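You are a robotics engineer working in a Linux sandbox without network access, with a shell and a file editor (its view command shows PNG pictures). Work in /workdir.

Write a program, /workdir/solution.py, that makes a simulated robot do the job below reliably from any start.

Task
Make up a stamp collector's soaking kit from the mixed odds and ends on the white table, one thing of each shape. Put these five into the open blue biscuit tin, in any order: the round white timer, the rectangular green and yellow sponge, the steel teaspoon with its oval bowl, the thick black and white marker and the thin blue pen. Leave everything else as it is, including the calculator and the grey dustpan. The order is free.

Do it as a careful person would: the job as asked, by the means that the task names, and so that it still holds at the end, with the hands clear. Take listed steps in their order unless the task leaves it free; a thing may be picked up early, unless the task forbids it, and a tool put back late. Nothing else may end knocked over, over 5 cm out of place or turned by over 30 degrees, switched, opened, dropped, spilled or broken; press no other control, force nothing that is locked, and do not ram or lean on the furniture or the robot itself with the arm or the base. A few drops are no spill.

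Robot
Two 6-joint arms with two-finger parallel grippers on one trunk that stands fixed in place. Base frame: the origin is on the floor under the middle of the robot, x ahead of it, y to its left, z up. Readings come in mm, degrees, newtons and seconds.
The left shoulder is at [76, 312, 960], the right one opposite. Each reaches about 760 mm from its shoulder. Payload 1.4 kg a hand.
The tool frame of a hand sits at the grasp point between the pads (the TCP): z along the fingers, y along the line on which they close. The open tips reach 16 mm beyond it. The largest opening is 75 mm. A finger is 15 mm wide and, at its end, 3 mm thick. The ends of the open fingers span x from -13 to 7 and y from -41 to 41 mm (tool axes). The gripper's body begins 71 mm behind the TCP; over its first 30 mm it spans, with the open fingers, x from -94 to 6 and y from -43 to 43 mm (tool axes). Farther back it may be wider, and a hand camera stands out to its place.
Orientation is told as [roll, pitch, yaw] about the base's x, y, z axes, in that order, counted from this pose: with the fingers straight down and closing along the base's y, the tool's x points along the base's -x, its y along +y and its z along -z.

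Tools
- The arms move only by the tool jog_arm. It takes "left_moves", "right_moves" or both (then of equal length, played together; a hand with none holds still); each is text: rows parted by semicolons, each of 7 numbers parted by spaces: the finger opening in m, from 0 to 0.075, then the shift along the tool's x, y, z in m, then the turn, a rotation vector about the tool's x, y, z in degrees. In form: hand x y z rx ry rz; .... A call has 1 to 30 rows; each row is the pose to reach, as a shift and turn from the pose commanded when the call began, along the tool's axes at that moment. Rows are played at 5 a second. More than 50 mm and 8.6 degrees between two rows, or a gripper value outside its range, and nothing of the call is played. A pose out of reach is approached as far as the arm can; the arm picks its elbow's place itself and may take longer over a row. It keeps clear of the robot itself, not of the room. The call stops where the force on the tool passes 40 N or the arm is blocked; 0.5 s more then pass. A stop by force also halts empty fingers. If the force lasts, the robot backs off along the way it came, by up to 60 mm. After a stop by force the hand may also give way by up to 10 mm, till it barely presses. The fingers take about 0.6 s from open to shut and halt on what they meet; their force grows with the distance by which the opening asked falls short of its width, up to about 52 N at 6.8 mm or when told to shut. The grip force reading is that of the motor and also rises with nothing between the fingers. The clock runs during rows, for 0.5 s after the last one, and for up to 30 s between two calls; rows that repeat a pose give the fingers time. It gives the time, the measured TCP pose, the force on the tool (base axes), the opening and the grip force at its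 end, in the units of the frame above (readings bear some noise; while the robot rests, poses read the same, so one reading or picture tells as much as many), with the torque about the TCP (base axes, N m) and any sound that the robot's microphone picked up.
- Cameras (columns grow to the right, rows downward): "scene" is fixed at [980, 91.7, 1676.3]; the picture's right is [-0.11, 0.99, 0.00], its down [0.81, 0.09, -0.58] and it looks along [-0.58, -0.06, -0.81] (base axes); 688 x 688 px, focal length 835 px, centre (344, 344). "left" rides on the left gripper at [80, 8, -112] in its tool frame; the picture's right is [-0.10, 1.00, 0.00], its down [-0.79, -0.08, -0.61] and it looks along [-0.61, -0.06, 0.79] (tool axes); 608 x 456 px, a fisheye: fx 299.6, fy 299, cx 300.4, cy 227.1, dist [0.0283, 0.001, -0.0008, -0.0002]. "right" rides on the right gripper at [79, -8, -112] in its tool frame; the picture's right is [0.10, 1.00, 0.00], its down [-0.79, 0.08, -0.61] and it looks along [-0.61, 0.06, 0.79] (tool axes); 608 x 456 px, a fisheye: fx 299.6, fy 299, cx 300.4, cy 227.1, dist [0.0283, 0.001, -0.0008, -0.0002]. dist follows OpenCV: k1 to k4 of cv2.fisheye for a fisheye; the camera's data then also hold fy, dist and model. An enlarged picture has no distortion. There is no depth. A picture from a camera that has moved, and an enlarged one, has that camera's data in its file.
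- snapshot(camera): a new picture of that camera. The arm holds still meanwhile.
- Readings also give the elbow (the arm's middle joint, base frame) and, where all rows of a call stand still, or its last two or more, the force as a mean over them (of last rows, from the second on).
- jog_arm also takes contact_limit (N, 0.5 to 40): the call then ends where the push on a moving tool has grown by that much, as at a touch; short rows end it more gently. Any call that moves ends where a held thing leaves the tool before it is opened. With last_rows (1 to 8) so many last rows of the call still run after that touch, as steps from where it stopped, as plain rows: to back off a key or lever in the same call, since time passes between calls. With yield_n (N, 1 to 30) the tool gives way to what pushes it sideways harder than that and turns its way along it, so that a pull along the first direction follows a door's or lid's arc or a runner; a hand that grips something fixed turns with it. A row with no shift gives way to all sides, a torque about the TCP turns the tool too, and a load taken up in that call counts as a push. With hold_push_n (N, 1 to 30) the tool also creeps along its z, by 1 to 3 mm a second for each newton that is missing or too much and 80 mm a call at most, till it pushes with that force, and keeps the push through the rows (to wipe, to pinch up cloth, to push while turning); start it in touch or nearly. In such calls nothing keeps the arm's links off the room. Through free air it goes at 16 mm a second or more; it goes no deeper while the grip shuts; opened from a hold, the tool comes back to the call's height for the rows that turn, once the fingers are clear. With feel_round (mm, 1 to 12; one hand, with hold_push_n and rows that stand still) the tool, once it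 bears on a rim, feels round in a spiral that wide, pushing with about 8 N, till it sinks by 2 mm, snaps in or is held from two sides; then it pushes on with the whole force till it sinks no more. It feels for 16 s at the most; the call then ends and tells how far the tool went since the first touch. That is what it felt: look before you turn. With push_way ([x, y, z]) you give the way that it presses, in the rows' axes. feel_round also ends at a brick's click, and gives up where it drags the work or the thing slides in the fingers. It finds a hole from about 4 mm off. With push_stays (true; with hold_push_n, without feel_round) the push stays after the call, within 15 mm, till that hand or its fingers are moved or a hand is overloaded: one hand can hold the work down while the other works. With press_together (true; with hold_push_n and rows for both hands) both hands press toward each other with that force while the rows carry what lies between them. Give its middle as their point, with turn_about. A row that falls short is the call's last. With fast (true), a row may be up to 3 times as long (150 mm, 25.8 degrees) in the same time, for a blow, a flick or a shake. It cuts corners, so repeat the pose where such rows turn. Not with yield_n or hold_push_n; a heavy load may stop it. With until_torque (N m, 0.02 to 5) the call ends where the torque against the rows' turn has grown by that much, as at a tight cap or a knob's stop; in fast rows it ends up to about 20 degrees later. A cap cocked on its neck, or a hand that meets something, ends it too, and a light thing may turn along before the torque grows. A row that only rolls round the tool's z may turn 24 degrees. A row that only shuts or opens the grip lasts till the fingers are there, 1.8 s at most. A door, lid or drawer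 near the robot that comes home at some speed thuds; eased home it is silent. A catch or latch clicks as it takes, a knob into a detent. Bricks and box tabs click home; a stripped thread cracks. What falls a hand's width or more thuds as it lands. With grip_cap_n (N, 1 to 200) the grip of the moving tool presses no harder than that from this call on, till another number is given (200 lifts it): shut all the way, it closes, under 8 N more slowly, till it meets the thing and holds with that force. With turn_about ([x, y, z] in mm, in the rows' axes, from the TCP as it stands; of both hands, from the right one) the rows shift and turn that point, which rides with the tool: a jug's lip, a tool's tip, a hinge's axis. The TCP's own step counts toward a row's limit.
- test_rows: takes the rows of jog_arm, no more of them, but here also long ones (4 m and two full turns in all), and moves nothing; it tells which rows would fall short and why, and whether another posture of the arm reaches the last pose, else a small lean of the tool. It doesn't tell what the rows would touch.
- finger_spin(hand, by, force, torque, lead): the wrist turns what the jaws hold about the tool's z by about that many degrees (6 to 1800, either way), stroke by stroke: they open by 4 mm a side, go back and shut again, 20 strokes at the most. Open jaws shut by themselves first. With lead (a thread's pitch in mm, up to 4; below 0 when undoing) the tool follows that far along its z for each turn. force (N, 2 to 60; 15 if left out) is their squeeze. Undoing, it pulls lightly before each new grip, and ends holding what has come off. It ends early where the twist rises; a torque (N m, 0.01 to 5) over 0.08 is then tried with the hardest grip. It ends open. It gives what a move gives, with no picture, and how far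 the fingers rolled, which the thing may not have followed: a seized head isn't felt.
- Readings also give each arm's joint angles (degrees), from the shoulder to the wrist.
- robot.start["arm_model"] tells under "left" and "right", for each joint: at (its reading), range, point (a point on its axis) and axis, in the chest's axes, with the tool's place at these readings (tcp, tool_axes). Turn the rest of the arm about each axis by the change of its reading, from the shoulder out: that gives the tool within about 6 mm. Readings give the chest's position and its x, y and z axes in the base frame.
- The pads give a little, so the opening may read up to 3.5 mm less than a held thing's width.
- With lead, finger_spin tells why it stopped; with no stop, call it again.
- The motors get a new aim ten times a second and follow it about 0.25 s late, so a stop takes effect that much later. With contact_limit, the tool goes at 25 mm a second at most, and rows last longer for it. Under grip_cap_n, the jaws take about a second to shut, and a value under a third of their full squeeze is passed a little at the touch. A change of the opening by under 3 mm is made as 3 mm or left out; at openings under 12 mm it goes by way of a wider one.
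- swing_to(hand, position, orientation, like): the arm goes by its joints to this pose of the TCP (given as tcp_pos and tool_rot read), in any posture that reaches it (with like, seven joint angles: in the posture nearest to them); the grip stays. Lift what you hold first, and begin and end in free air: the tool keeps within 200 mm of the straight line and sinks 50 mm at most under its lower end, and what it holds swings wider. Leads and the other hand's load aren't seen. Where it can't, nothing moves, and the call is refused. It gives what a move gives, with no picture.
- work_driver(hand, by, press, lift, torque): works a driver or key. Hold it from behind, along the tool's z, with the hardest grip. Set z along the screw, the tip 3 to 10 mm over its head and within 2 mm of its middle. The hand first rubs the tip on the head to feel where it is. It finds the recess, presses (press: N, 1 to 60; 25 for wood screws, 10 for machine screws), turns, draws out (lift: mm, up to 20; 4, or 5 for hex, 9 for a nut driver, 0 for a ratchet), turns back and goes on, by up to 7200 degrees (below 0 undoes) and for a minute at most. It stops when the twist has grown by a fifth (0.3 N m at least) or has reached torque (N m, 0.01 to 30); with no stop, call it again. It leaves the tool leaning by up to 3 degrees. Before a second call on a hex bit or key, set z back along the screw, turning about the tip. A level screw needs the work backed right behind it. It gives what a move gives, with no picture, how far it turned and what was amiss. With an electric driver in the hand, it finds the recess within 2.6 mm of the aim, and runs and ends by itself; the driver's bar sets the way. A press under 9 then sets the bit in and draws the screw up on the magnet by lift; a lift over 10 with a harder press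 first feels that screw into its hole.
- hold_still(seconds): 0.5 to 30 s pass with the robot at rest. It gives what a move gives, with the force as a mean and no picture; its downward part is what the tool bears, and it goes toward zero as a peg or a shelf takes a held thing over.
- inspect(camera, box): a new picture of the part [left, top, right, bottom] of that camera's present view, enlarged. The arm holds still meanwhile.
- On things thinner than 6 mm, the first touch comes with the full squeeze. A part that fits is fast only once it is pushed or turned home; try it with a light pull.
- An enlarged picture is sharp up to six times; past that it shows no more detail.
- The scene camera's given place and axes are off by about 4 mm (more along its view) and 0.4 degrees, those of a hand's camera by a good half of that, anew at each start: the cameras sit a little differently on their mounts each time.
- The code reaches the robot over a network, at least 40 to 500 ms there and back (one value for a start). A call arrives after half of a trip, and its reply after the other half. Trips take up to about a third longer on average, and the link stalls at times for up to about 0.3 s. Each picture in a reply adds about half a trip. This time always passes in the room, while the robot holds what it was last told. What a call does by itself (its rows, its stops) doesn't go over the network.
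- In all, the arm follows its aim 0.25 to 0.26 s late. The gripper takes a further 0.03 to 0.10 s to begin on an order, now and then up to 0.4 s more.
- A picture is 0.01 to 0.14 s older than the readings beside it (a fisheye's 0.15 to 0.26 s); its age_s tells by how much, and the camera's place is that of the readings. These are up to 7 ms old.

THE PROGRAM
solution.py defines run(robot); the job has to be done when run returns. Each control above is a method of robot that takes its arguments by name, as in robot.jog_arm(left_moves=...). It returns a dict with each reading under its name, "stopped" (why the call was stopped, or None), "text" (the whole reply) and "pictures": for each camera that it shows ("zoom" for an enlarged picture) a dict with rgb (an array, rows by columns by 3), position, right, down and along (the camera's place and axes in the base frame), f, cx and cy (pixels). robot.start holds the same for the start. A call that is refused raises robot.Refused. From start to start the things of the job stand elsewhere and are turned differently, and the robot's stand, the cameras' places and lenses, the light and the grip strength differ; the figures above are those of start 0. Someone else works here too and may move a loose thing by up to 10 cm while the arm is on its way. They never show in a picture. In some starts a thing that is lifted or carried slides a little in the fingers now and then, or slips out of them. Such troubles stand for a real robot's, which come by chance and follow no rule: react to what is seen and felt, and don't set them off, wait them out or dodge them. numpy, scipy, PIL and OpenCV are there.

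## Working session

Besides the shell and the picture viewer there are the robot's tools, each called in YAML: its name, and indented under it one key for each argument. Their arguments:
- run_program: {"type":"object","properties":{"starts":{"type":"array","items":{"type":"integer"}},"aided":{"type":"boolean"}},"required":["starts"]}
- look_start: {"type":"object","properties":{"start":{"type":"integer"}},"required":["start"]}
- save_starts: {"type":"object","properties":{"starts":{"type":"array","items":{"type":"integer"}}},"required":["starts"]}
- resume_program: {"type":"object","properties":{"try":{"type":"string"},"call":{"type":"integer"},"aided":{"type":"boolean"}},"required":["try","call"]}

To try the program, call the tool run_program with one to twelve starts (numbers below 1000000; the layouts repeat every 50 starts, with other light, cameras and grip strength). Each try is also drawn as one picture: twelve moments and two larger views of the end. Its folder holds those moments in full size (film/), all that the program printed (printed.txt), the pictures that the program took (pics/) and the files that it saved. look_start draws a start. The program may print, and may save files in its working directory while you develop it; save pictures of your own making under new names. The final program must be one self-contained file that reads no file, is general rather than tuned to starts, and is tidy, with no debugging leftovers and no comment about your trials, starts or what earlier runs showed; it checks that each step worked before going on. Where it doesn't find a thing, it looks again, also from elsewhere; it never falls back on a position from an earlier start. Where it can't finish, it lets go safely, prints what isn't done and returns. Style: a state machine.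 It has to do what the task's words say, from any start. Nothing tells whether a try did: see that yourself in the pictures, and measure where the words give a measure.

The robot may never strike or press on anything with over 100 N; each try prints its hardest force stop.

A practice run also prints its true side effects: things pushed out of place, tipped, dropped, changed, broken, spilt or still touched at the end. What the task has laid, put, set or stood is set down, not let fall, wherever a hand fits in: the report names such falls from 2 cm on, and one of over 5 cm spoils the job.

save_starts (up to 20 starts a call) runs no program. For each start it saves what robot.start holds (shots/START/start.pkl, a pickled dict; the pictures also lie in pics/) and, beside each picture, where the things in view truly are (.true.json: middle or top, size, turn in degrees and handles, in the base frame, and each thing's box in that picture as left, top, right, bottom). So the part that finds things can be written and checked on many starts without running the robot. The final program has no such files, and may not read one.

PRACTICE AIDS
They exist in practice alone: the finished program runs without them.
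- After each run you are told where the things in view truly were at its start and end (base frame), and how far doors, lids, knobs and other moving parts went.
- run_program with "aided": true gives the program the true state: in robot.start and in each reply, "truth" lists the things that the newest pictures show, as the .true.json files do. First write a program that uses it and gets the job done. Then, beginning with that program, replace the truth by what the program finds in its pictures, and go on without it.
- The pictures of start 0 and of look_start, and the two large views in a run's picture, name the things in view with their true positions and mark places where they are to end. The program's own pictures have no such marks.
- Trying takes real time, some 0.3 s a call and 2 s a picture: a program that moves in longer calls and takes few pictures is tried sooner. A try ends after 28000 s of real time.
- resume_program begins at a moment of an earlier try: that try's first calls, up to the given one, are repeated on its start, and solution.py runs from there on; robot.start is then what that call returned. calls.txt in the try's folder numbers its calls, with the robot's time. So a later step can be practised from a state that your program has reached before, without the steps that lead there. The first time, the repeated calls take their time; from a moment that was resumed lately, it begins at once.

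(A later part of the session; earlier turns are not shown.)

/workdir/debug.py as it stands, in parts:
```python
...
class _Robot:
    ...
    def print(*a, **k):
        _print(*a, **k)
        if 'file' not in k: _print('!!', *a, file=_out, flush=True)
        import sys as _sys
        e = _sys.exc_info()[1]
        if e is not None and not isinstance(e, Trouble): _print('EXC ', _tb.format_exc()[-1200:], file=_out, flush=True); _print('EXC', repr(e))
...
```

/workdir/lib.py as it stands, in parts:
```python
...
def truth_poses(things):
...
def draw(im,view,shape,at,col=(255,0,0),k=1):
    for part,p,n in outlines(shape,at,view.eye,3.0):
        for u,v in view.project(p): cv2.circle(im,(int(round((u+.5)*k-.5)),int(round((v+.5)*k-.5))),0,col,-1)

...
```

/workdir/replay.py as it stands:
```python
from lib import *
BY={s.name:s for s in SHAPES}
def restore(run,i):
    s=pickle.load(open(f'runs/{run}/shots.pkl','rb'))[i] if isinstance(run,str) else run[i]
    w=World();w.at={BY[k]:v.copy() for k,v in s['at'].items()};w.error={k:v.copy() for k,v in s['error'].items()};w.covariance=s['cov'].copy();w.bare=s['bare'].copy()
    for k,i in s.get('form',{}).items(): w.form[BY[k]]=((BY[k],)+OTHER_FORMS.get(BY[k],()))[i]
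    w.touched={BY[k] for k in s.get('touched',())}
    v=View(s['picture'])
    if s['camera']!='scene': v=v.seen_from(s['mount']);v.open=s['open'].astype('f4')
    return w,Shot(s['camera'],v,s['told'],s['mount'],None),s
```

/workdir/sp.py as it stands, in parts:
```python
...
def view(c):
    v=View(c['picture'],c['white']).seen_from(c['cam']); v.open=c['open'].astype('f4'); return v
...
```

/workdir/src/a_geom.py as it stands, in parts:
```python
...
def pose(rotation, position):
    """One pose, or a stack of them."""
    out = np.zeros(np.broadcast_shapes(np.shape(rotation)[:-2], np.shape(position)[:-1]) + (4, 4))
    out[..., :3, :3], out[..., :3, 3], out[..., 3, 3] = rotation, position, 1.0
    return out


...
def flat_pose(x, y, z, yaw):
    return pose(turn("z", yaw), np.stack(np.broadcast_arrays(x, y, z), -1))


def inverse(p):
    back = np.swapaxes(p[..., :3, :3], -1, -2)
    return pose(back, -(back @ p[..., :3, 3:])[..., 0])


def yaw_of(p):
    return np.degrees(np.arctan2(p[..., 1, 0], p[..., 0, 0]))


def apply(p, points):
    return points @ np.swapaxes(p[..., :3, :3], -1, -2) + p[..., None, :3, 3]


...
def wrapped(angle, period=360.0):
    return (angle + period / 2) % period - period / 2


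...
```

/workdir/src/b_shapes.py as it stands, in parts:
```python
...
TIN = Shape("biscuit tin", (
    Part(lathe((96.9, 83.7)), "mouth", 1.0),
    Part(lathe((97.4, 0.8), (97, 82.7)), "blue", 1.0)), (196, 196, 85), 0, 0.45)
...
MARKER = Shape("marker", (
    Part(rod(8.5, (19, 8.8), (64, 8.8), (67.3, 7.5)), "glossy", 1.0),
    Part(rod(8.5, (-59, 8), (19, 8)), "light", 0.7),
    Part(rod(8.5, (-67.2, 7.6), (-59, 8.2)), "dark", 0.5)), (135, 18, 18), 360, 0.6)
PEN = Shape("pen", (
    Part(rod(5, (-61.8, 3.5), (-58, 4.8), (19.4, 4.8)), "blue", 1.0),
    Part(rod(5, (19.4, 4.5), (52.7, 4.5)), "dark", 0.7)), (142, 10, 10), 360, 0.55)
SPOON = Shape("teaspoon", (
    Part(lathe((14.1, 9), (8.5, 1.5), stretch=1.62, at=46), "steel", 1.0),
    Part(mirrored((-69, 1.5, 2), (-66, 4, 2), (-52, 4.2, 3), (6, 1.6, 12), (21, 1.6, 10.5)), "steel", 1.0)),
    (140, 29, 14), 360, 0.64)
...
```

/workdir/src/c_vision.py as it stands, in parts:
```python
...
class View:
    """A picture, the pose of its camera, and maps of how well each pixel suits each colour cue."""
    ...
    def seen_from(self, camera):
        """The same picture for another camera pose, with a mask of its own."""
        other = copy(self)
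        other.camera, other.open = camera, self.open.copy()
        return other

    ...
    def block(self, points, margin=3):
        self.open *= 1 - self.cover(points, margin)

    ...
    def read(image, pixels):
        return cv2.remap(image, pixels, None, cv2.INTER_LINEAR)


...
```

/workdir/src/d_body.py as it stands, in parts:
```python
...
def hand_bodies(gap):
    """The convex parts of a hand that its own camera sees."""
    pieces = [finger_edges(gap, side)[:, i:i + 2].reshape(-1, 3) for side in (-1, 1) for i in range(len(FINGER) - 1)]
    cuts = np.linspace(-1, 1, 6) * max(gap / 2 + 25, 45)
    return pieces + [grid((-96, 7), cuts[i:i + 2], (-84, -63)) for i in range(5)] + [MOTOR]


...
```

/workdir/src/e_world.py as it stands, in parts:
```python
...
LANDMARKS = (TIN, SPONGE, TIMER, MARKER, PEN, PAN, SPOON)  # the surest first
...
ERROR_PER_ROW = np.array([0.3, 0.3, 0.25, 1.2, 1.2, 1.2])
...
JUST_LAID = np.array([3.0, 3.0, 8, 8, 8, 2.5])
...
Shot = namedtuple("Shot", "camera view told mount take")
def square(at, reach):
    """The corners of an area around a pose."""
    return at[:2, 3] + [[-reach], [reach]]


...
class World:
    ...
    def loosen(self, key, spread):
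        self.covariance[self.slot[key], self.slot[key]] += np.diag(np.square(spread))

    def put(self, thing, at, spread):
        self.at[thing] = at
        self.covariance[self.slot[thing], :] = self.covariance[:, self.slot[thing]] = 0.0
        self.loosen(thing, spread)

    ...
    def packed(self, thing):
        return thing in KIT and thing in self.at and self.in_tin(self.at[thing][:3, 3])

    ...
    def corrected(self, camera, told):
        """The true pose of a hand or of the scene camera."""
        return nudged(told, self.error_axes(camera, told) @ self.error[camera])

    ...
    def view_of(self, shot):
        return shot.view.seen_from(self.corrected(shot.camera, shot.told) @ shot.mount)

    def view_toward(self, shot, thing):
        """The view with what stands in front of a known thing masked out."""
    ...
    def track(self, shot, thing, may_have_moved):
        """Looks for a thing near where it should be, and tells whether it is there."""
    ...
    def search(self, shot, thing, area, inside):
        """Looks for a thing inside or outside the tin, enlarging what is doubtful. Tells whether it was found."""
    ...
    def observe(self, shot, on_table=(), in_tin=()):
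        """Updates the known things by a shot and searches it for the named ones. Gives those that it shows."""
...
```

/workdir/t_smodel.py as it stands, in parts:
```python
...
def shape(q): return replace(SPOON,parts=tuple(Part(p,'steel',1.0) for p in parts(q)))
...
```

View /workdir/pics/m.png

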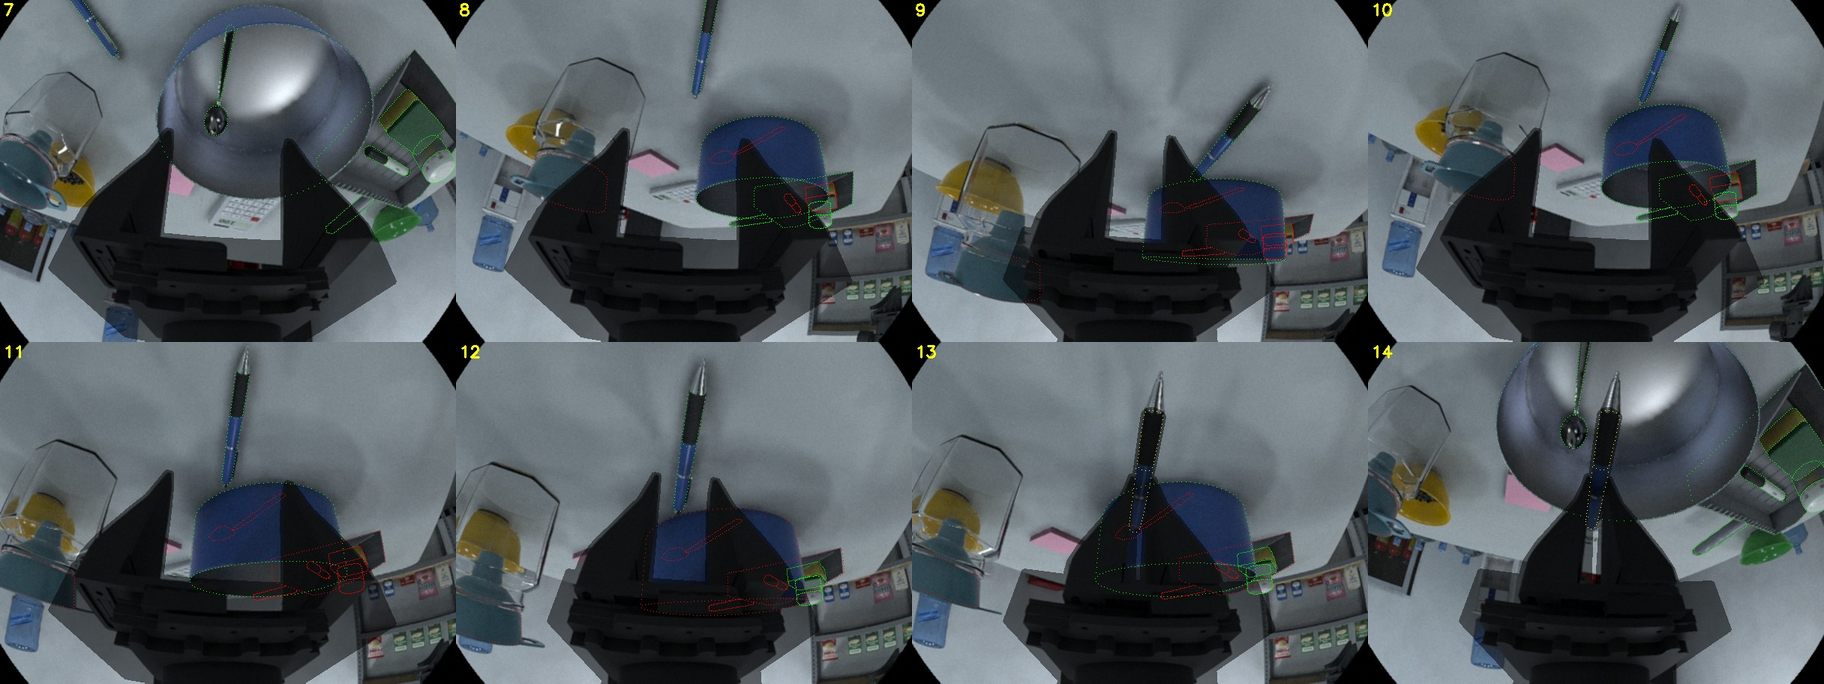

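```bash
cd /workdir && cat > t_916.py <<'EOF'
from replay import *
from PIL import Image
import lib
S=pickle.load(open('runs/069_start916/shots.pkl','rb'))
w,_,s=restore(S,8); told_mount=inverse(s['told'])@View(s['picture']).camera; mount=s['mount']
def load(n,c='right'):
    p=json.load(open(f'runs/068_start916/pics/{n}_{c}.json')); p['rgb']=np.array(Image.open(f'runs/068_start916/pics/{n}_{c}.png').convert('RGB')); return p
def shot(n,gap):
    v=View(load(n)); told=v.camera@inverse(told_mount); v=v.seen_from(mount)
    for b in hand_bodies(gap): v.block(b)
    sh=Shot('right',v,told,mount,None)
    return sh._replace(take=lambda *a: sh)
fits=[]; fit0=lib.fit
def fit(view,shape,guess,spread):
    r=fit0(view,shape,guess,spread); fits.append((shape.name,guess[:3,3].round(),round(yaw_of(guess)),'->',r.pose[:3,3].round(),round(yaw_of(r.pose)),round(r.match,2),round(r.shown,2),round(r.merit,2))); return r
lib.fit=fit
ims=[]
for n,gap in (('062',75),('076',34),('085',75),('090',75),('103',34)):
    sh=shot(n,gap); w.loosen('right',ERROR_PER_ROW*1.6); before=w.at[PEN]
    fits.clear(); seen=w.observe(sh,[PEN] if n!='103' else [])
    print(n,[t.name for t in seen],'pen',w.at[PEN][:3,3],round(yaw_of(w.at[PEN])),'err',w.error['right'])
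    for f in fits:
        if f[0]=='pen': print('    ',*f)
    im=sh.view.picture['rgb'].copy(); vv=w.view_of(sh)
    for t in (PEN,TIN): draw(im,vv,t,w.at[t],(0,255,0))
    ims.append(im[:300,130:480])
    if n=='076': w.put(PEN,before,JUST_LAID)
Image.fromarray(np.hstack(ims)).save('pics/m.png')
EOF
python3 t_916.py
```

```text
062 ['timer', 'biscuit tin', 'dustpan', 'pen'] pen [ 536.  -353.6  750.5] -134 err [-2.5  2.5  1.8 -8.9  3.8 -7. ]
     pen [ 537. -356.  750.] -134 -> [ 532. -352.  750.] -134 0.99 0.86 0.75
     pen [ 584. -308.  750.] 46 -> [ 576. -308.  746.] 45 0.24 1.0 0.19
     pen [ 533. -353.  751.] -134 -> [ 532. -353.  750.] -134 0.99 0.86 0.75
076 ['biscuit tin', 'pen'] pen [ 476.9 -384.1  749.9] -134 err [-2.6  2.4  1.7 -8.5  3.1 -5.6]
     pen [ 536. -354.  751.] -134 -> [ 536. -354.  751.] -134 0.0 1.0 0.0
     pen [ 583. -305.  750.] 46 -> [ 583. -305.  750.] 46 0.0 1.0 0.0
     pen [ 476. -382.  750.] -138 -> [ 477. -384.  750.] -134 0.97 0.65 0.63
     pen [ 477. -384.  750.] -134 -> [ 477. -384.  750.] -134 0.97 0.65 0.63
     pen [ 510. -348.  750.] 48 -> [ 508. -352.  749.] 46 0.5 0.91 0.39
     pen [ 508. -352.  749.] 46 -> [ 507. -352.  748.] 47 0.52 0.91 0.41
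     pen [ 562. -364.  750.] -6 -> [ 563. -359.  750.] -6 0.09 0.95 0.07
     pen [ 563. -359.  750.] -6 -> [ 566. -357.  750.] -8 0.08 0.94 0.06
085 ['biscuit tin', 'dustpan', 'timer', 'pen', 'sponge'] pen [ 474.9 -384.6  750.2] -134 err [ -2.5   2.5   1.4 -10.3   2.9  -7. ]
     pen [ 536. -354.  751.] -134 -> [ 536. -354.  751.] -134 0.0 0.87 0.0
     pen [ 583. -305.  750.] 46 -> [ 583. -305.  750.] 46 0.0 1.0 0.0
     pen [ 503. -359.  749.] -134 -> [ 501. -357.  752.] -134 0.4 0.67 0.27
     pen [ 478. -384.  750.] -132 -> [ 475. -385.  750.] -134 1.0 0.36 0.36
     pen [ 475. -385.  750.] -134 -> [ 475. -385.  750.] -134 1.0 0.36 0.36
     pen [ 506. -352.  750.] 48 -> [ 504. -355.  750.] 46 0.19 0.65 0.12
     pen [ 504. -355.  750.] 46 -> [ 504. -355.  750.] 46 0.19 0.65 0.12
     pen [ 528. -330.  750.] 48 -> [ 527. -331.  750.] 46 0.17 0.93 0.13
     pen [ 527. -331.  750.] 46 -> [ 528. -330.  750.] 46 0.17 0.91 0.13
     pen [ 570. -364.  750.] -18 -> [ 569. -360.  750.] -17 0.11 1.0 0.09
     pen [ 569. -360.  750.] -17 -> [ 569. -359.  749.] -16 0.1 1.0 0.08
090 ['biscuit tin', 'dustpan', 'sponge', 'pen'] pen [ 474.5 -384.7  750.2] -134 err [ -2.2   2.5   1.5 -10.7   2.4  -5.2]
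     pen [ 475. -385.  750.] -134 -> [ 474. -385.  751.] -134 0.92 0.4 0.37
     pen [ 521. -337.  750.] 46 -> [ 521. -336.  751.] 46 0.19 0.93 0.15
     pen [ 475. -384.  750.] -134 -> [ 474. -385.  751.] -134 0.92 0.4 0.37
103 ['biscuit tin', 'pen'] pen [ 474.3 -384.8  750.3] -134 err [ -2.2   2.4   1.6 -10.2   2.5  -5. ]
     pen [ 474. -385.  750.] -134 -> [ 474. -385.  750.] -134 0.95 0.54 0.51
     pen [ 476. -383.  751.] -134 -> [ 474. -384.  750.] -134 0.94 0.55 0.52
```

View /workdir/pics/m.png

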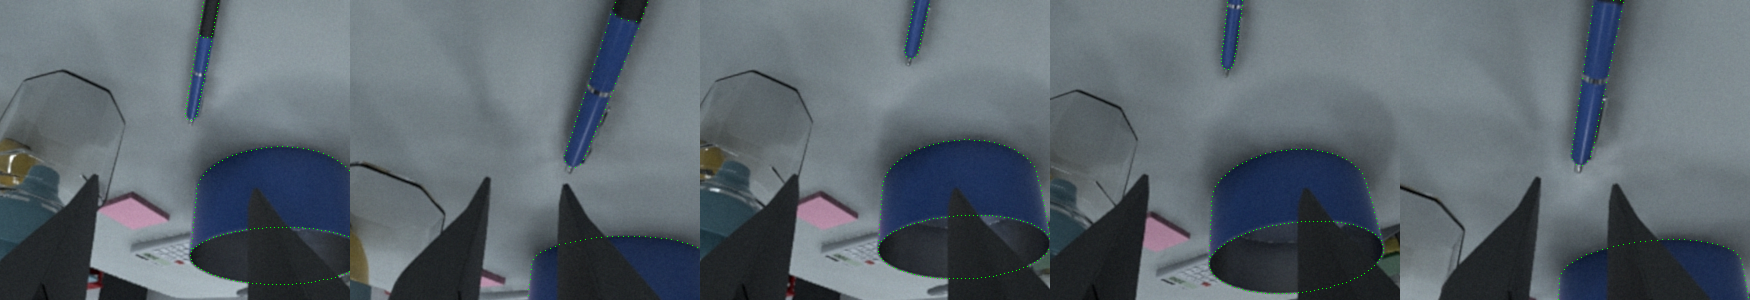

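```bash
cd /workdir && cat > t_916b.py <<'EOF'
exec(open('t_916.py').read().split("ims=[]")[0])
for n,gap in (('062',75),('076',34)):
    sh=shot(n,gap); w.loosen('right',ERROR_PER_ROW*1.6); w.observe(sh,[PEN])
true=w.at[PEN].copy()
for n,gap in (('085',75),('090',75),('103',34)):
    sh=shot(n,gap); w.loosen('right',ERROR_PER_ROW*1.6); w.observe(sh,[PEN])
    tool=w.corrected('right',sh.told); print(n,'tcp in pen axes',apply(inverse(true),tool[None,:3,3])[0])
    v=w.view_toward(sh,PEN)
    for flip in (0,180):
      for d in range(-90,31,10):
        g=w.at[PEN]@flat_pose(d,0,0,flip); r=fit0(v,PEN,g,np.array([1,1,2,6,6,2.]))
        print('   ',flip,d,'-> %.0f'%apply(inverse(w.at[PEN]),r.pose[None,:3,3])[0,0],'match %.2f shown %.2f merit %.2f'%(r.match,r.shown,r.merit))
EOF
python3 t_916b.py
```

```text
085 tcp in pen axes [-54.7  13.8 140.1]
    0 -90 -> -90 match 0.00 shown 1.00 merit 0.00
    0 -80 -> -80 match 0.00 shown 1.00 merit 0.00
    0 -70 -> -70 match 0.04 shown 0.95 merit 0.03
    0 -60 -> -60 match 0.11 shown 0.86 merit 0.09
    0 -50 -> -50 match 0.21 shown 0.78 merit 0.15
    0 -40 -> -40 match 0.36 shown 0.70 merit 0.25
    0 -30 -> -30 match 0.58 shown 0.58 merit 0.34
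    0 -20 -> -20 match 0.66 shown 0.51 merit 0.33
    0 -10 -> -10 match 0.76 shown 0.43 merit 0.33
    0 0 -> 0 match 1.00 shown 0.36 merit 0.36
    0 10 -> 1 match 1.00 shown 0.36 merit 0.36
    0 20 -> 4 match 0.92 shown 0.33 merit 0.31
    0 30 -> 18 match 0.84 shown 0.23 merit 0.20
    180 -90 -> -81 match 0.16 shown 1.00 merit 0.13
    180 -80 -> -77 match 0.17 shown 0.94 merit 0.13
    180 -70 -> -70 match 0.17 shown 0.88 merit 0.13
    180 -60 -> -60 match 0.18 shown 0.80 merit 0.13
    180 -50 -> -42 match 0.19 shown 0.65 merit 0.12
    180 -40 -> -41 match 0.19 shown 0.65 merit 0.12
    180 -30 -> -40 match 0.19 shown 0.65 merit 0.12
    180 -20 -> -32 match 0.13 shown 0.57 merit 0.07
    180 -10 -> -19 match 0.08 shown 0.49 merit 0.04
    180 0 -> -9 match 0.04 shown 0.41 merit 0.02
    180 10 -> 10 match 0.00 shown 0.23 merit 0.00
    180 20 -> 20 match 0.00 shown 0.16 merit 0.00
    180 30 -> 30 match 0.00 shown 0.08 merit 0.00
090 tcp in pen axes [-54.5  -1.8 138.9]
    0 -90 -> -90 match 0.00 shown 1.00 merit 0.00
    0 -80 -> -80 match 0.00 shown 1.00 merit 0.00
    0 -70 -> -70 match 0.04 shown 1.00 merit 0.03
    0 -60 -> -60 match 0.09 shown 0.95 merit 0.07
    0 -50 -> -50 match 0.17 shown 0.85 merit 0.13
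    0 -40 -> -40 match 0.30 shown 0.76 merit 0.22
    0 -30 -> -30 match 0.44 shown 0.69 merit 0.30
    0 -20 -> -20 match 0.64 shown 0.58 merit 0.37
    0 -10 -> -10 match 0.74 shown 0.49 merit 0.37
    0 0 -> 0 match 0.92 shown 0.42 merit 0.38
    0 10 -> 1 match 0.94 shown 0.40 merit 0.38
    0 20 -> 5 match 0.86 shown 0.38 merit 0.33
    0 30 -> 17 match 0.78 shown 0.30 merit 0.24
    180 -90 -> -77 match 0.19 shown 1.00 merit 0.15
    180 -80 -> -77 match 0.19 shown 1.00 merit 0.16
    180 -70 -> -70 match 0.19 shown 0.93 merit 0.14
    180 -60 -> -60 match 0.19 shown 0.88 merit 0.15
    180 -50 -> -41 match 0.21 shown 0.72 merit 0.15
    180 -40 -> -41 match 0.21 shown 0.72 merit 0.15
    180 -30 -> -40 match 0.21 shown 0.72 merit 0.15
    180 -20 -> -32 match 0.15 shown 0.64 merit 0.10
    180 -10 -> -16 match 0.09 shown 0.53 merit 0.05
    180 0 -> -7 match 0.05 shown 0.46 merit 0.02
    180 10 -> 9 match 0.01 shown 0.33 merit 0.00
    180 20 -> 20 match 0.00 shown 0.21 merit 0.00
    180 30 -> 30 match 0.00 shown 0.14 merit 0.00
103 tcp in pen axes [-59.1   0.3  35.8]
    0 -90 -> -89 match 0.00 shown 1.00 merit 0.00
    0 -80 -> -80 match 0.00 shown 1.00 merit 0.00
    0 -70 -> -70 match 0.06 shown 1.00 merit 0.05
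    0 -60 -> -60 match 0.12 shown 1.00 merit 0.10
    0 -50 -> -52 match 0.14 shown 1.00 merit 0.11
    0 -40 -> -40 match 0.16 shown 1.00 merit 0.13
    0 -30 -> -30 match 0.26 shown 0.89 merit 0.20
    0 -20 -> -20 match 0.43 shown 0.79 merit 0.32
    0 -10 -> -1 match 0.94 shown 0.55 merit 0.52
    0 0 -> 1 match 0.94 shown 0.55 merit 0.52
    0 10 -> 2 match 0.94 shown 0.54 merit 0.51
    0 20 -> 4 match 1.00 shown 0.54 merit 0.54
    0 30 -> 22 match 0.87 shown 0.42 merit 0.37
    180 -90 -> -80 match 0.19 shown 1.00 merit 0.15
    180 -80 -> -79 match 0.19 shown 1.00 merit 0.15
    180 -70 -> -59 match 0.24 shown 1.00 merit 0.19
    180 -60 -> -50 match 0.27 shown 1.00 merit 0.21
    180 -50 -> -41 match 0.30 shown 0.92 merit 0.23
    180 -40 -> -39 match 0.29 shown 0.89 merit 0.23
    180 -30 -> -37 match 0.29 shown 0.89 merit 0.22
    180 -20 -> -27 match 0.25 shown 0.80 merit 0.18
    180 -10 -> -18 match 0.22 shown 0.73 merit 0.15
    180 0 -> -9 match 0.24 shown 0.67 merit 0.16
    180 10 -> 9 match 0.22 shown 0.51 merit 0.11
    180 20 -> 9 match 0.21 shown 0.51 merit 0.11
    180 30 -> 20 match 0.12 shown 0.44 merit 0.05
```

```bash
cd /workdir && cat src/f_plan.py
```

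```text
# ---------------------------------------------------------------- planning grips and places

@dataclass(frozen=True)
class Handling:
    width: float     # where it is gripped
    gaps: tuple      # the finger gaps between which it is held
    openings: tuple  # of the fingers as they come down around it, the usual one first
    force: float     # of the squeeze, in N
    offsets: tuple   # grip points along its length, clear of steps such as a cap's edge
    height: float    # of its long axis
    tips: float      # how high above its bottom the fingertips stay
    bank: float      # how far the hand may well lean along its closing line
    edge: float      # how far aside of its long axis it touches the ground when it leans
    spot: tuple      # its place in the tin, away from the shoulder and to the left
    leeway: float    # how far from that place it may well lie

    @property
    def release(self):
        return min(self.width + 13, FULL_OPENING)


FLAT_SPONGE = Handling(62, (20, 68), (75,), 7, (-26, 0, 26), 16, 7, 12, 31, (0, 28), 5)
HANDLING = {
    PEN: Handling(10, (3, 16), (34, 22), 30, (-32, -12, 0, 12, 32), 5, 0, 24, 0, (0, -26), 10),
    MARKER: Handling(17, (9, 24), (38, 28, 22), 30, (-36, -18, -1, 39), 8.5, 0, 28, 0, (0, -40), 10),
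    SPOON: Handling(5, (1.2, 12), (34, 20), 30, (-26, -2), 8, 0, 12, 8, (0, -50), 10),
    SPONGE: FLAT_SPONGE,
    SPONGE_UPSIDE_DOWN: FLAT_SPONGE,
    SPONGE_ON_EDGE: Handling(30, (8, 36), (60, 46), 7, (-26, 0, 26), 42, 30, 12, 15, (0, 58), 10),
    TIMER: Handling(62, (52, 68), (75,), 30, (0,), 15, 6, 4, 31, (2, 28), 30),
    TIMER_ON_SIDE: Handling(62, (52, 68), (75,), 30, (-14,), 31, 18, 16, 0, (2, 28), 10),
}
HIGHEST_FALL, HIGHEST_HEAP = 44.0, 57.0
PITCHES = (4, 10, 16, 22, 28, 34, 40, 46)
CORNER_BANK, CORNER_OPENING, CORNER_STANDOFF = 28, 29, 32
STEEP_BANK = 32  # beyond it the fingertips hardly get past the middle of a rod that lies free


class Grip(namedtuple("Grip", "cost side tool held opening standoff")):
    """The hand's pose, the gripped thing's pose in tool axes, and how far the hand comes in along its fingers."""

    @property
    def entry(self):
        """The pose to which the hand comes straight down."""
        return shifted(self.tool, -self.standoff * self.tool[:3, 2])


# at: where the thing comes to rest. fall: how far above that it is let go.
Place = namedtuple("Place", "cost tool at fall")
Move = namedtuple("Move", "grip to_tin")


def solid_pieces(shape):
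    """Convex pieces of a thing that a hand or a carried thing could meet."""
    if shape is TIN:
        ring = lathe((TIN_RADIUS + 1, 85))
        return [np.array(pair) for pair in zip(ring, np.roll(ring, 1, axis=0))]
    if shape is PAN:
        wall = wire(np.array([(-153, 121, 3), (10, 121, 45), (61, 121, 45)]), 20.0)
        walls = [wall[i:i + 2] * (1, side, 1) for side in (-1, 1) for i in range(len(wall) - 1)]
        return walls + [mirrored((48, 121, 46), (62, 121, 46)), PAN.parts[1].points]
    if shape is FUNNEL:
        return [JAR]
    if shape is PEN:
        return [rod(5, (-71, 2), (-58, 5), (71, 5))]
    return [part.points for part in shape.parts]


def underside(shape):
    """Points all over the bottom of a thing."""
    length, width, _ = shape.size
    if not shape.period:
        return lathe((width / 2, 0), (width / 3, 0), (width / 6, 0))[::3]
    if shape is SPOON:
        return np.vstack([grid(np.linspace(-70, 20, 12), (-3, 3), (0,)), lathe((14, 2), stretch=1.62, at=46)[::4]])
    return grid(np.linspace(-length / 2, length / 2, 14), np.linspace(-width / 2, width / 2, 2 + width // 12), (0,))


class Relief:
    """The height of everything known around a point."""

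    def __init__(self, world, centre, reach, cell, without=None):
        self.corner, self.cell = np.asarray(centre[:2]) - reach, cell
        self.grown = {0: np.zeros((int(2 * reach / cell),) * 2, np.float32)}
        pieces = [apply(at, piece) for thing, at in world.at.items() if thing is not without
                  for piece in solid_pieces(world.form[thing])]
        for piece in sorted(pieces, key=lambda piece: piece[:, 2].max()):
            cv2.fillConvexPoly(self.grown[0], cv2.convexHull(self.cells(piece)[:, ::-1].copy()), piece[:, 2].max())

    def cells(self, points):
        return np.round((points[..., :2] - self.corner) / self.cell).astype(np.int32)

    def heights(self, points, margin):
        """The height of the highest thing within a margin of each point."""
        if margin not in self.grown:
            self.grown[margin] = cv2.dilate(self.grown[0], disc(round(margin / self.cell)))
        cells = np.clip(self.cells(points), 0, len(self.grown[0]) - 1)
        return self.grown[margin][cells[..., 0], cells[..., 1]]

    def lift(self, points, margin):
        """How far each cloud of points has to rise to pass over everything with a margin."""
        return (self.heights(points, margin) - points[..., 2]).max(-1)


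def reach_cost(slack_left):
    return np.where(slack_left < 0, np.inf, 4 * ramp(slack_left, 26, 0) ** 2)


def held_pose(shape, flip, pitch, offset):
    """Where a thing lies in a hand that grips it at a pitch, facing along it or (flipped) against it."""
    handling = HANDLING[shape]
    rotation = turn("ZY", np.stack(np.broadcast_arrays(flip, -np.asarray(pitch)), -1)) @ FINGERS_DOWN
    position = np.multiply.outer(offset, (1.0, 0, 0)) - rotation @ PAD
    position[..., 2] = handling.tips - (rotation @ fingertips(0).T)[..., 2, :].min(-1)
    return inverse(pose(rotation, position))


def banked(shape, banks):
    """Rolls of a thing about its long axis."""
    axis = shifted(np.eye(4), HANDLING[shape].height * UP)
    return axis @ pose(turn("x", banks), np.zeros(3)) @ inverse(axis)


def grips(world, side, thing):
    """The ways in which a hand can grip a thing, the best first."""
    at, form = world.at[thing], world.form[thing]
    handling = HANDLING[form]
    steps = 2.2 * handling.bank // 4
    spins = (yaw_of(at),) if form.period else bearing(side, at[:3, 3]) + np.arange(-80, 100, 10)
    banks = 4 * np.arange(-steps, steps + 1)
    spin, flip, pitch, offset, bank = grid(spins, (0, 180), PITCHES, handling.offsets, banks).T
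    held = held_pose(form, flip, pitch, offset)
    base = np.maximum(world.floor(at[:3, 3]), at[2, 3] - 3)
    leaning = flat_pose(*at[:2, 3], base, spin) @ banked(form, bank)
    tool = leaning @ inverse(held)
    rise = base + handling.tips - apply(tool, fingertips(handling.width))[..., 2].min(-1)
    tool = shifted(tool, leaning[:, :3, 2] * (rise / leaning[:, 2, 2])[:, None])

    cost = reach_cost(world.slack(side, tool)) + 3 * (bank / max(handling.bank, 12)) ** 2 + (offset / 28) ** 2
    cost += ((pitch - 16) / 30) ** 2 + (posture(side, tool)[:, 5] / 110) ** 2
    failures = sum(np.linalg.norm(apply(tool - failed, WRIST), axis=(1, 2)) < 30 for failed in world.failed_grips)
    cost += np.maximum(failures - 1, 0)  # one failure may be chance
    relief, found = Relief(world, at[:3, 3], 280.0, 1.0, without=thing), []
    for opening, standoff in [(opening, 0) for opening in handling.openings] + [(CORNER_OPENING, CORNER_STANDOFF)]:
        hand = hand_points(opening)
        if standoff:  # into a corner the fingers feel their way
            hand = np.vstack([hand - standoff * UP, hand[hand[:, 2] < -standoff]])
            extra = np.where((abs(bank) >= CORNER_BANK) & (opening > handling.width), 2.0, np.inf)
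        else:
            extra = np.where(abs(bank) <= 1.6 * handling.bank, 3.0 * (abs(bank) > STEEP_BANK), np.inf)
        usable = np.flatnonzero(np.isfinite(cost + extra))
        points = apply(tool[usable], hand)
        total = (cost + extra)[usable] + (handling.openings[0] - opening) / 6
        for margin, price in ((0, np.inf), (2, 4.0), (4, 3.0), (7, 1.5), (12, 0.7)):
            total += np.where(relief.lift(points, margin) > 1 - margin / 2, price, 0.0)
        found += [Grip(c, side, tool[i], held[i], opening, standoff) for c, i in zip(total, usable) if np.isfinite(c)]
    return sorted(found, key=lambda grip: grip.cost)


def best_place(world, side, shape, held, poses, banks, cost, relief, opening):
    """Picks among level poses of a thing on a floor, with the hand's banks and the costs so far, and lifts it clear."""
    below = apply(poses, underside(shape))
    floor = poses[0, 2, 3]
    support = np.maximum(relief.heights(below, 0), floor)
    rest = (support - below[..., 2]).max(-1)
    lift = np.maximum(rest, relief.lift(below, 4))
    uneven = (support < support.max(-1, keepdims=True) - 4).mean(-1)
    cost = cost + rest / 25 + uneven * (30 if shape is TIMER else 2) + 1.2 * (relief.lift(below, 9) > lift + 20)
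    settled = np.percentile(support, 30, axis=-1) - floor
    settled *= (shape.size[1] > 40) & (rest < HIGHEST_HEAP)  # else it may roll or topple off what is below it
    lift += HANDLING[shape].edge * abs(np.sin(np.radians(banks)))
    tool = shifted(poses, lift[:, None] * UP) @ banked(shape, banks) @ inverse(held)
    above = shifted(tool, (80 - lift[:, None]) * UP)
    cost += reach_cost(np.minimum(world.slack(side, tool), world.slack(side, above) + 10))
    chosen = np.argsort(cost + (lift - settled) / 8)[:4000]
    poses, tool, cost, lift, settled = (values[chosen] for values in (poses, tool, cost, lift, settled))

    points = apply(tool, hand_points(opening))
    extra = np.maximum(np.maximum(relief.lift(points, 5), floor - 2 - points[..., 2].min(-1)), 0)
    fall = lift + extra - settled
    cost += fall / 10 + np.maximum(fall - 12, 0) / 2 + 1.5 * (relief.lift(points, 10) > extra + 10)
    cost[fall > HIGHEST_FALL] = np.inf
    i = np.argmin(cost)
    return Place(cost[i], shifted(tool[i], extra[i] * UP), shifted(poses[i], settled[i] * UP), fall[i])


def facing(held):
    """The turn about z from a held thing's length to the way that the hand points."""
    return yaw_of(inverse(held) @ pose(FINGERS_DOWN, np.zeros(3)))


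def place_in_tin(world, side, shape, held, relief):
    handling, centre = HANDLING[shape], world.at[TIN][:3, 3]
    tin = flat_pose(*centre[:2], TABLE + TIN_FLOOR, bearing(side, centre))
    steps = np.arange(-66, 67, 4)
    x, y, swing, lean = grid(steps, steps, (-40, -24, -12, 0, 12, 24, 40), (0, 0.4, 0.7, 1)).T
    poses = flat_pose(x, y, 0.0, swing - facing(held))
    outward = -np.sign(np.sum(poses[:, :2, 1] * poses[:, :2, 3], axis=1))
    banks = -outward * lean * handling.bank
    inside = np.linalg.norm(apply(poses, underside(shape))[..., :2], axis=-1).max(-1) < TIN_RADIUS - 4
    cost = np.hypot(x - handling.spot[0], y - handling.spot[1]) / handling.leeway
    cost += abs(swing) / (16 if shape.period else 60) + 0.8 * lean
    poses, banks, cost = tin @ poses[inside], banks[inside], cost[inside]
    return best_place(world, side, shape, held, poses, banks, cost, relief, handling.release)


def place_for_relay(world, side, shape, held, relief):
    """A place on the bare table from which the right hand can take a thing on to the tin."""
    centre = world.at[TIN][:3, 3]
    x, y, heading = grid(np.arange(320, 600, 12), np.arange(-320, 120, 14), np.arange(-180, 180, 12)).T
    poses = flat_pose(x, y, TABLE, heading)
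    bare = cv2.distanceTransform(np.pad(world.bare[1:-1, 1:-1], 1).astype(np.uint8), cv2.DIST_L2, 3) * MAP_CELL
    cells = np.round((apply(poses, underside(shape)[::3])[..., :2] - WORK_AREA[0]) / MAP_CELL).astype(int)
    room = bare[np.clip(cells[..., 0], 0, len(bare) - 1), np.clip(cells[..., 1], 0, bare.shape[1] - 1)].min(-1)
    poses, room = poses[room > 10], room[room > 10]
    if not len(poses):
        return Place(np.inf, None, None, 0.0)
    pitch = np.clip((np.linalg.norm(centre[:2] - SHOULDERS["right"][:2]) - 440) / 4.5, 16, 42)
    onward = []
    for flip in (0, 180):
        tool = poses @ inverse(held_pose(shape, flip, pitch, 0.0))
        crowded = relief.lift(apply(tool, hand_points(FULL_OPENING)[::4]), 14) > 0
        roll = posture("right", tool)[:, 5]
        onward.append(reach_cost(world.slack("right", tool) - 10) + (roll / 70) ** 2 + 6 * crowded)
    roll = posture(side, poses @ inverse(held))[:, 5]
    cost = np.min(onward, axis=0) + 5 * ramp(room, 50, 10) ** 2 + (roll / 110) ** 2
    cost += 2.5 * (shape is MARKER) * poses[:, 1, 0] ** 2  # lying along the table's near edge, it could roll over it
    return best_place(world, side, shape, held, poses, np.zeros(len(poses)), cost, relief, FULL_OPENING)


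def plan_place(world, side, thing, held, to_tin):
    reach, cell, planner = (280.0, 1.0, place_in_tin) if to_tin else (460.0, 2.0, place_for_relay)
    relief = Relief(world, world.at[TIN][:3, 3], reach, cell, without=thing)
    return planner(world, side, world.form[thing], held, relief)


def plan_move(world, thing, tin_allowed, relay_allowed):
    """The grip to use next, and whether it takes the thing to the tin or only to a relay place."""
    options = {side: grips(world, side, thing) for side in SHOULDERS}
    best, best_cost, tried = None, np.inf, set()
    for grip in options["right"] if tin_allowed else ():
        kind = np.round(grip.held[[0, 0, 2], [2, 3, 3]] if world.form[thing].period else abs(grip.held[0, 2:3]), 2)
        if tuple(kind) not in tried and grip.cost < best_cost:
            tried.add(tuple(kind))
            cost = grip.cost + plan_place(world, "right", thing, grip.held, True).cost
            if cost < best_cost:
                best, best_cost = Move(grip, True), cost
    best_cost = best.grip.cost - 3 if best else np.inf
    for grip in options["left"][:4] + options["right"][:3] if relay_allowed else ():
        if grip.cost < best_cost:
            cost = grip.cost + plan_place(world, grip.side, thing, grip.held, False).cost / 4
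            if cost < best_cost:
                best, best_cost = Move(grip, False), cost
    return best
```

```bash
cd /workdir && cat t_moved.py t_moved.sh; nproc; free -g | head -2; ls runs/*/shots.pkl | wc -l; ls runs/*/shots.pkl | cut -d/ -f2 | cut -c1-3 | uniq -c | tr '\n' ';'; cat mk_spoon_set.py | head -40; df -h /workdir | tail -1
```

```text
from replay import *
import os
W={**pickle.load(open('/workdir/worlds0.pkl','rb')),**pickle.load(open('/workdir/worlds1.pkl','rb'))}
def world(s):
    w=World(); w.at={BY[k]:v.copy() for k,v in W[s][0].items()}; w.bare=W[s][1].copy(); return w
def clearance(w,thing,g):
    relief=Relief(w,w.at[thing][:3,3],280.,1.,without=thing); p=apply(g.tool,hand_points(g.opening))
    return max([m for m in (0,2,4,7,12) if relief.lift(p,m)<=1-m/2],default=-1)
def cases(part):
    for s in range(part,50,2):
        rng=np.random.default_rng(s)
        for thing in (PEN,SPOON):
            n=0
            while n<6:
                w=world(s); a=rng.uniform(0,2*np.pi); d=rng.uniform(40,100)
                w.at[thing]=shifted(w.at[thing],np.array([d*np.cos(a),d*np.sin(a),0]))
                r=Relief(w,w.at[thing][:3,3],200.,1.,without=thing)
                if r.heights(apply(w.at[thing],underside(thing)),10).max()>0 or w.floor(w.at[thing][:3,3])>750: continue
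                n+=1; yield s,thing,w
if __name__=='__main__':
    exec(os.environ.get('X',''))
    R=[]
    for s,thing,w in cases(int(sys.argv[1])):
        G=sorted(grips(w,'right',thing)[:1]+grips(w,'left',thing)[:1],key=lambda g:g.cost)
        g=G[0] if G else None
        R.append((s,thing.name,w.at[thing][:2,3].round(),round(float(yaw_of(w.at[thing]))),g.cost if g else 99,clearance(w,thing,g) if g else -1,(g.side,round(np.degrees(np.arcsin(abs(g.held[0,2])))),round(inverse(g.held)[0,3]),round(np.degrees(np.arcsin(g.tool[2,1]))),g.opening,g.standoff) if g else None))
    pickle.dump(R,open(f'/tmp/mv_{sys.argv[1]}.pkl','wb'))
OMP_NUM_THREADS=1 python3 t_moved.py 0 & OMP_NUM_THREADS=1 python3 t_moved.py 1; wait
python3 - <<'PY'
import pickle,numpy as np
from collections import Counter
R=sorted(sum((pickle.load(open(f'/tmp/mv_{p}.pkl','rb')) for p in (0,1)),[]),key=lambda r:r[0])
for n in ('pen','teaspoon'): print(n,sorted(Counter(r[5] for r in R if r[1]==n).items()))
for r in R:
    if r[5]<7 or r[4]>9: print(r[0],r[1],r[2],r[3],'cost %.1f'%r[4],'clear',r[5],r[6])
PY
2
               total        used        free      shared  buff/cache   available
Mem:               3           0           3           0           0           3
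40
      1 011;      1 012;      1 015;      1 018;      2 028;      1 029;      1 030;      1 031;      1 032;      1 034;      1 035;      1 036;      1 037;      1 038;      1 039;      1 040;      1 041;      1 044;     12 045;      1 050;      1 051;      3 056;      1 063;      3 069;# collects teaspoon hunches (true and false) from earlier runs
from replay import *
from PIL import Image
import os
part=int(sys.argv[1])
def load(f):
    p=json.load(open(f[:-4]+'.json')); p['rgb']=np.array(Image.open(f).convert('RGB')); return p
out=[]
runs=[r.split('/')[1] for r in sorted(glob.glob('runs/*/shots.pkl')) if int(r.split('/')[1][:3])>=28]
for run in runs[part::2]:
    try: shots=pickle.load(open(f'runs/{run}/shots.pkl','rb'))
    except Exception as e: continue
    if not shots or 'form' not in shots[0]: continue
    zooms=[(f,json.load(open(f[:-4]+'.json'))) for f in sorted(glob.glob(f'runs/{run}/pics/*zoom.png'))]
    used=set()
    for i,s in enumerate(shots):
        if 'teaspoon' not in s['wanted'] or i+1>=len(shots): continue
        w,shot,_=restore(shots,i)
        nxt=shots[i+1]
        # use the camera error and the places after the look
        if nxt['camera']!=s['camera'] or True:
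            w.error={k:v.copy() for k,v in nxt['error'].items()}
            w.at={BY[k]:v.copy() for k,v in nxt['at'].items()}
        tr=s['truth'].get('teaspoon') or nxt['truth'].get('teaspoon')
        true=truth_poses([tr])[SPOON] if tr else None
        est=w.at.pop(SPOON,None)
        if TIN not in w.at: continue
        base=dict(run=run,i=i,error=w.error,at={k.name:v for k,v in w.at.items()},true=true,est=est,camera=s['camera'],told=s['told'],mount=s['mount'],white=shot.view.white)
        items=[(None,shot)]
        for f,j in zooms:
            if f not in used and np.linalg.norm(np.array(j['position'])-s['picture']['position'])<1.0 and np.linalg.norm(np.array(j['along'])-s['picture']['along'])<.004 :
                used.add(f)
                v=View(load(f),shot.view.white)
                if s['camera']!='scene':
                    v=v.seen_from(s['mount'])
                    for b in hand_bodies(s['gap']): v.block(b)
                items.append((f,Shot(s['camera'],v,s['told'],s['mount'],None)))
        for f,sh in items:
            hs=w.hunches(sh,SPOON,(SPOON,),WORK_AREA,False,-.3)
            out.append(dict(base,zoom=f,gap=s['gap'],hunches=[(g.pose,g.match,g.shown) for _,g in hs]))
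/dev/vda        252G  5.5G   76G   7% /
```

```bash
cd /workdir && cat > t_along.py <<'EOF'
# believed position shifted along the thing's length: does a look put it right?
import os
from replay import *
part=int(sys.argv[1]); tag=sys.argv[2]
exec(open(sys.argv[3]).read()) if len(sys.argv)>3 else None
runs=[r.split('/')[1] for r in sorted(glob.glob('runs/*/shots.pkl')) if int(r.split('/')[1][:3])>=28]
R=[]
for run in runs[part::2]:
    shots=pickle.load(open(f'runs/{run}/shots.pkl','rb'))
    if not shots or 'form' not in shots[0]: continue
    for i,s in enumerate(shots[:-1]):
        if s['camera']=='scene' or len(s['wanted'])!=1 or s['inside'] or s['load']: continue
        thing=BY[s['wanted'][0]]
        if thing not in (PEN,MARKER,SPOON) or thing.name not in s['at'] or thing.name not in shots[i+1]['at']: continue
        w,shot,_=restore(shots,i); shot=shot._replace(take=lambda *a,sh=shot: sh)
        if w.packed(thing): continue
        ref=shots[i+1]['at'][thing.name]
        tr=shots[i+1]['truth'].get(thing.name); true=truth_poses([tr])[thing] if tr else None
        if np.linalg.norm((ref-w.at[thing])[:2,3])>12: continue
        for other in LANDMARKS:
            if other is not thing and other in w.at: w.track(shot,other,False)
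        state=({k:v.copy() for k,v in w.at.items()},{k:v.copy() for k,v in w.error.items()},w.covariance.copy())
        rng=np.random.default_rng(i+1000*int(run[-3:].strip('art')))
        cases=[(0,0,False)]+[(sg*rng.uniform(*rg),rng.normal()*(8 if loose else 2),loose) for rg,sg,loose in (((12,35),1,0),((12,35),-1,0),((35,80),rng.choice([-1,1]),0),((20,80),rng.choice([-1,1]),1))]
        for d,e,loose in cases:
            w.at={k:v.copy() for k,v in state[0].items()}; w.error={k:v.copy() for k,v in state[1].items()}; w.covariance=state[2].copy()
            w.at[thing]=w.at[thing]@flat_pose(d,e,0,0)
            if loose: w.put(thing,w.at[thing],JUST_LAID)
            t0=time.process_time(); how='track'
            ok=w.track(shot,thing,True)
            if not ok: how='search'; ok=w.search(shot,thing,square(w.at[thing],110),False)
            err=apply(inverse(ref),w.at[thing][None,:3,3])[0]
            R.append(dict(run=run,i=i,thing=thing.name,d=d,e=e,loose=loose,ok=ok,how=how,err=err,turn=wrapped(yaw_of(w.at[thing])-yaw_of(ref)),gap=s['gap'],t=time.process_time()-t0,
                          referr=apply(inverse(true),ref[None,:3,3])[0] if true is not None else None))
pickle.dump(R,open(f'/tmp/along_{tag}_{part}.pkl','wb'))
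EOF
cat > t_along_rep.py <<'EOF'
import pickle,sys,numpy as np
R=sum((pickle.load(open(f'/tmp/along_{sys.argv[1]}_{p}.pkl','rb')) for p in (0,1)),[])
for n in ('pen','marker','teaspoon'):
    for name,sel in (('unmoved',lambda r:r['d']==0),('12-35',lambda r:0<abs(r['d'])<=35 and not r['loose']),('35-80',lambda r:abs(r['d'])>35 and not r['loose']),('loose',lambda r:r['loose'])):
        Q=[r for r in R if r['thing']==n and sel(r)]
        e=np.array([np.hypot(*r['err'][:2]) for r in Q]); ok=np.array([r['ok'] for r in Q]); tn=np.array([abs(r['turn'])>20 for r in Q])
        print('%-9s%-8s n %3d  right %3d  unseen %3d  wrong: 8-15 %3d  15-25 %3d  >25 %3d  turned %2d  cpu %.2f'%(n,name,len(Q),(ok&(e<8)&~tn).sum(),(~ok).sum(),(ok&(e>=8)&(e<15)).sum(),(ok&(e>=15)&(e<25)).sum(),(ok&(e>=25)).sum(),(ok&tn).sum(),np.mean([r['t'] for r in Q])))
if len(sys.argv)>2:
    for r in R:
        if (r['ok'] and np.hypot(*r['err'][:2])>(3 if r['d']==0 else 12)) or (r['d']==0 and not r['ok']): print(r['run'],r['i'],r['thing'],'d %.0f e %.0f'%(r['d'],r['e']),r['loose'],r['ok'],r['how'],r['err'].round(),round(r['turn']),'gap %.0f'%r['gap'])
EOF
cat > t_along.sh <<'EOF'
OMP_NUM_THREADS=1 python3 t_along.py 0 "$@" & OMP_NUM_THREADS=1 python3 t_along.py 1 "$@"; wait
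python3 t_along_rep.py $1
EOF
time bash t_along.sh old
```

```text
pen      unmoved  n  22  right  21  unseen   0  wrong: 8-15   0  15-25   0  >25   1  turned  0  cpu 0.04
pen      12-35    n  44  right  19  unseen   0  wrong: 8-15   7  15-25  11  >25   7  turned  0  cpu 0.05
pen      35-80    n  22  right  21  unseen   0  wrong: 8-15   0  15-25   0  >25   1  turned  0  cpu 0.14
pen      loose    n  22  right   6  unseen   0  wrong: 8-15   6  15-25   5  >25   5  turned  0  cpu 0.06
marker   unmoved  n  55  right  53  unseen   0  wrong: 8-15   2  15-25   0  >25   0  turned  0  cpu 0.05
marker   12-35    n 110  right  96  unseen   2  wrong: 8-15   8  15-25   4  >25   0  turned  0  cpu 0.21
marker   35-80    n  55  right  50  unseen   1  wrong: 8-15   3  15-25   0  >25   1  turned  1  cpu 0.34
marker   loose    n  55  right  48  unseen   0  wrong: 8-15   4  15-25   2  >25   1  turned  0  cpu 0.25
teaspoon unmoved  n  12  right  12  unseen   0  wrong: 8-15   0  15-25   0  >25   0  turned  0  cpu 0.04
teaspoon 12-35    n  24  right  18  unseen   0  wrong: 8-15   2  15-25   3  >25   1  turned  0  cpu 0.16
teaspoon 35-80    n  12  right  12  unseen   0  wrong: 8-15   0  15-25   0  >25   0  turned  0  cpu 0.32
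teaspoon loose    n  12  right   8  unseen   0  wrong: 8-15   3  15-25   1  >25   0  turned  0  cpu 0.14
real	0m59.548s
user	1m26.281s
sys	0m0.662s
```

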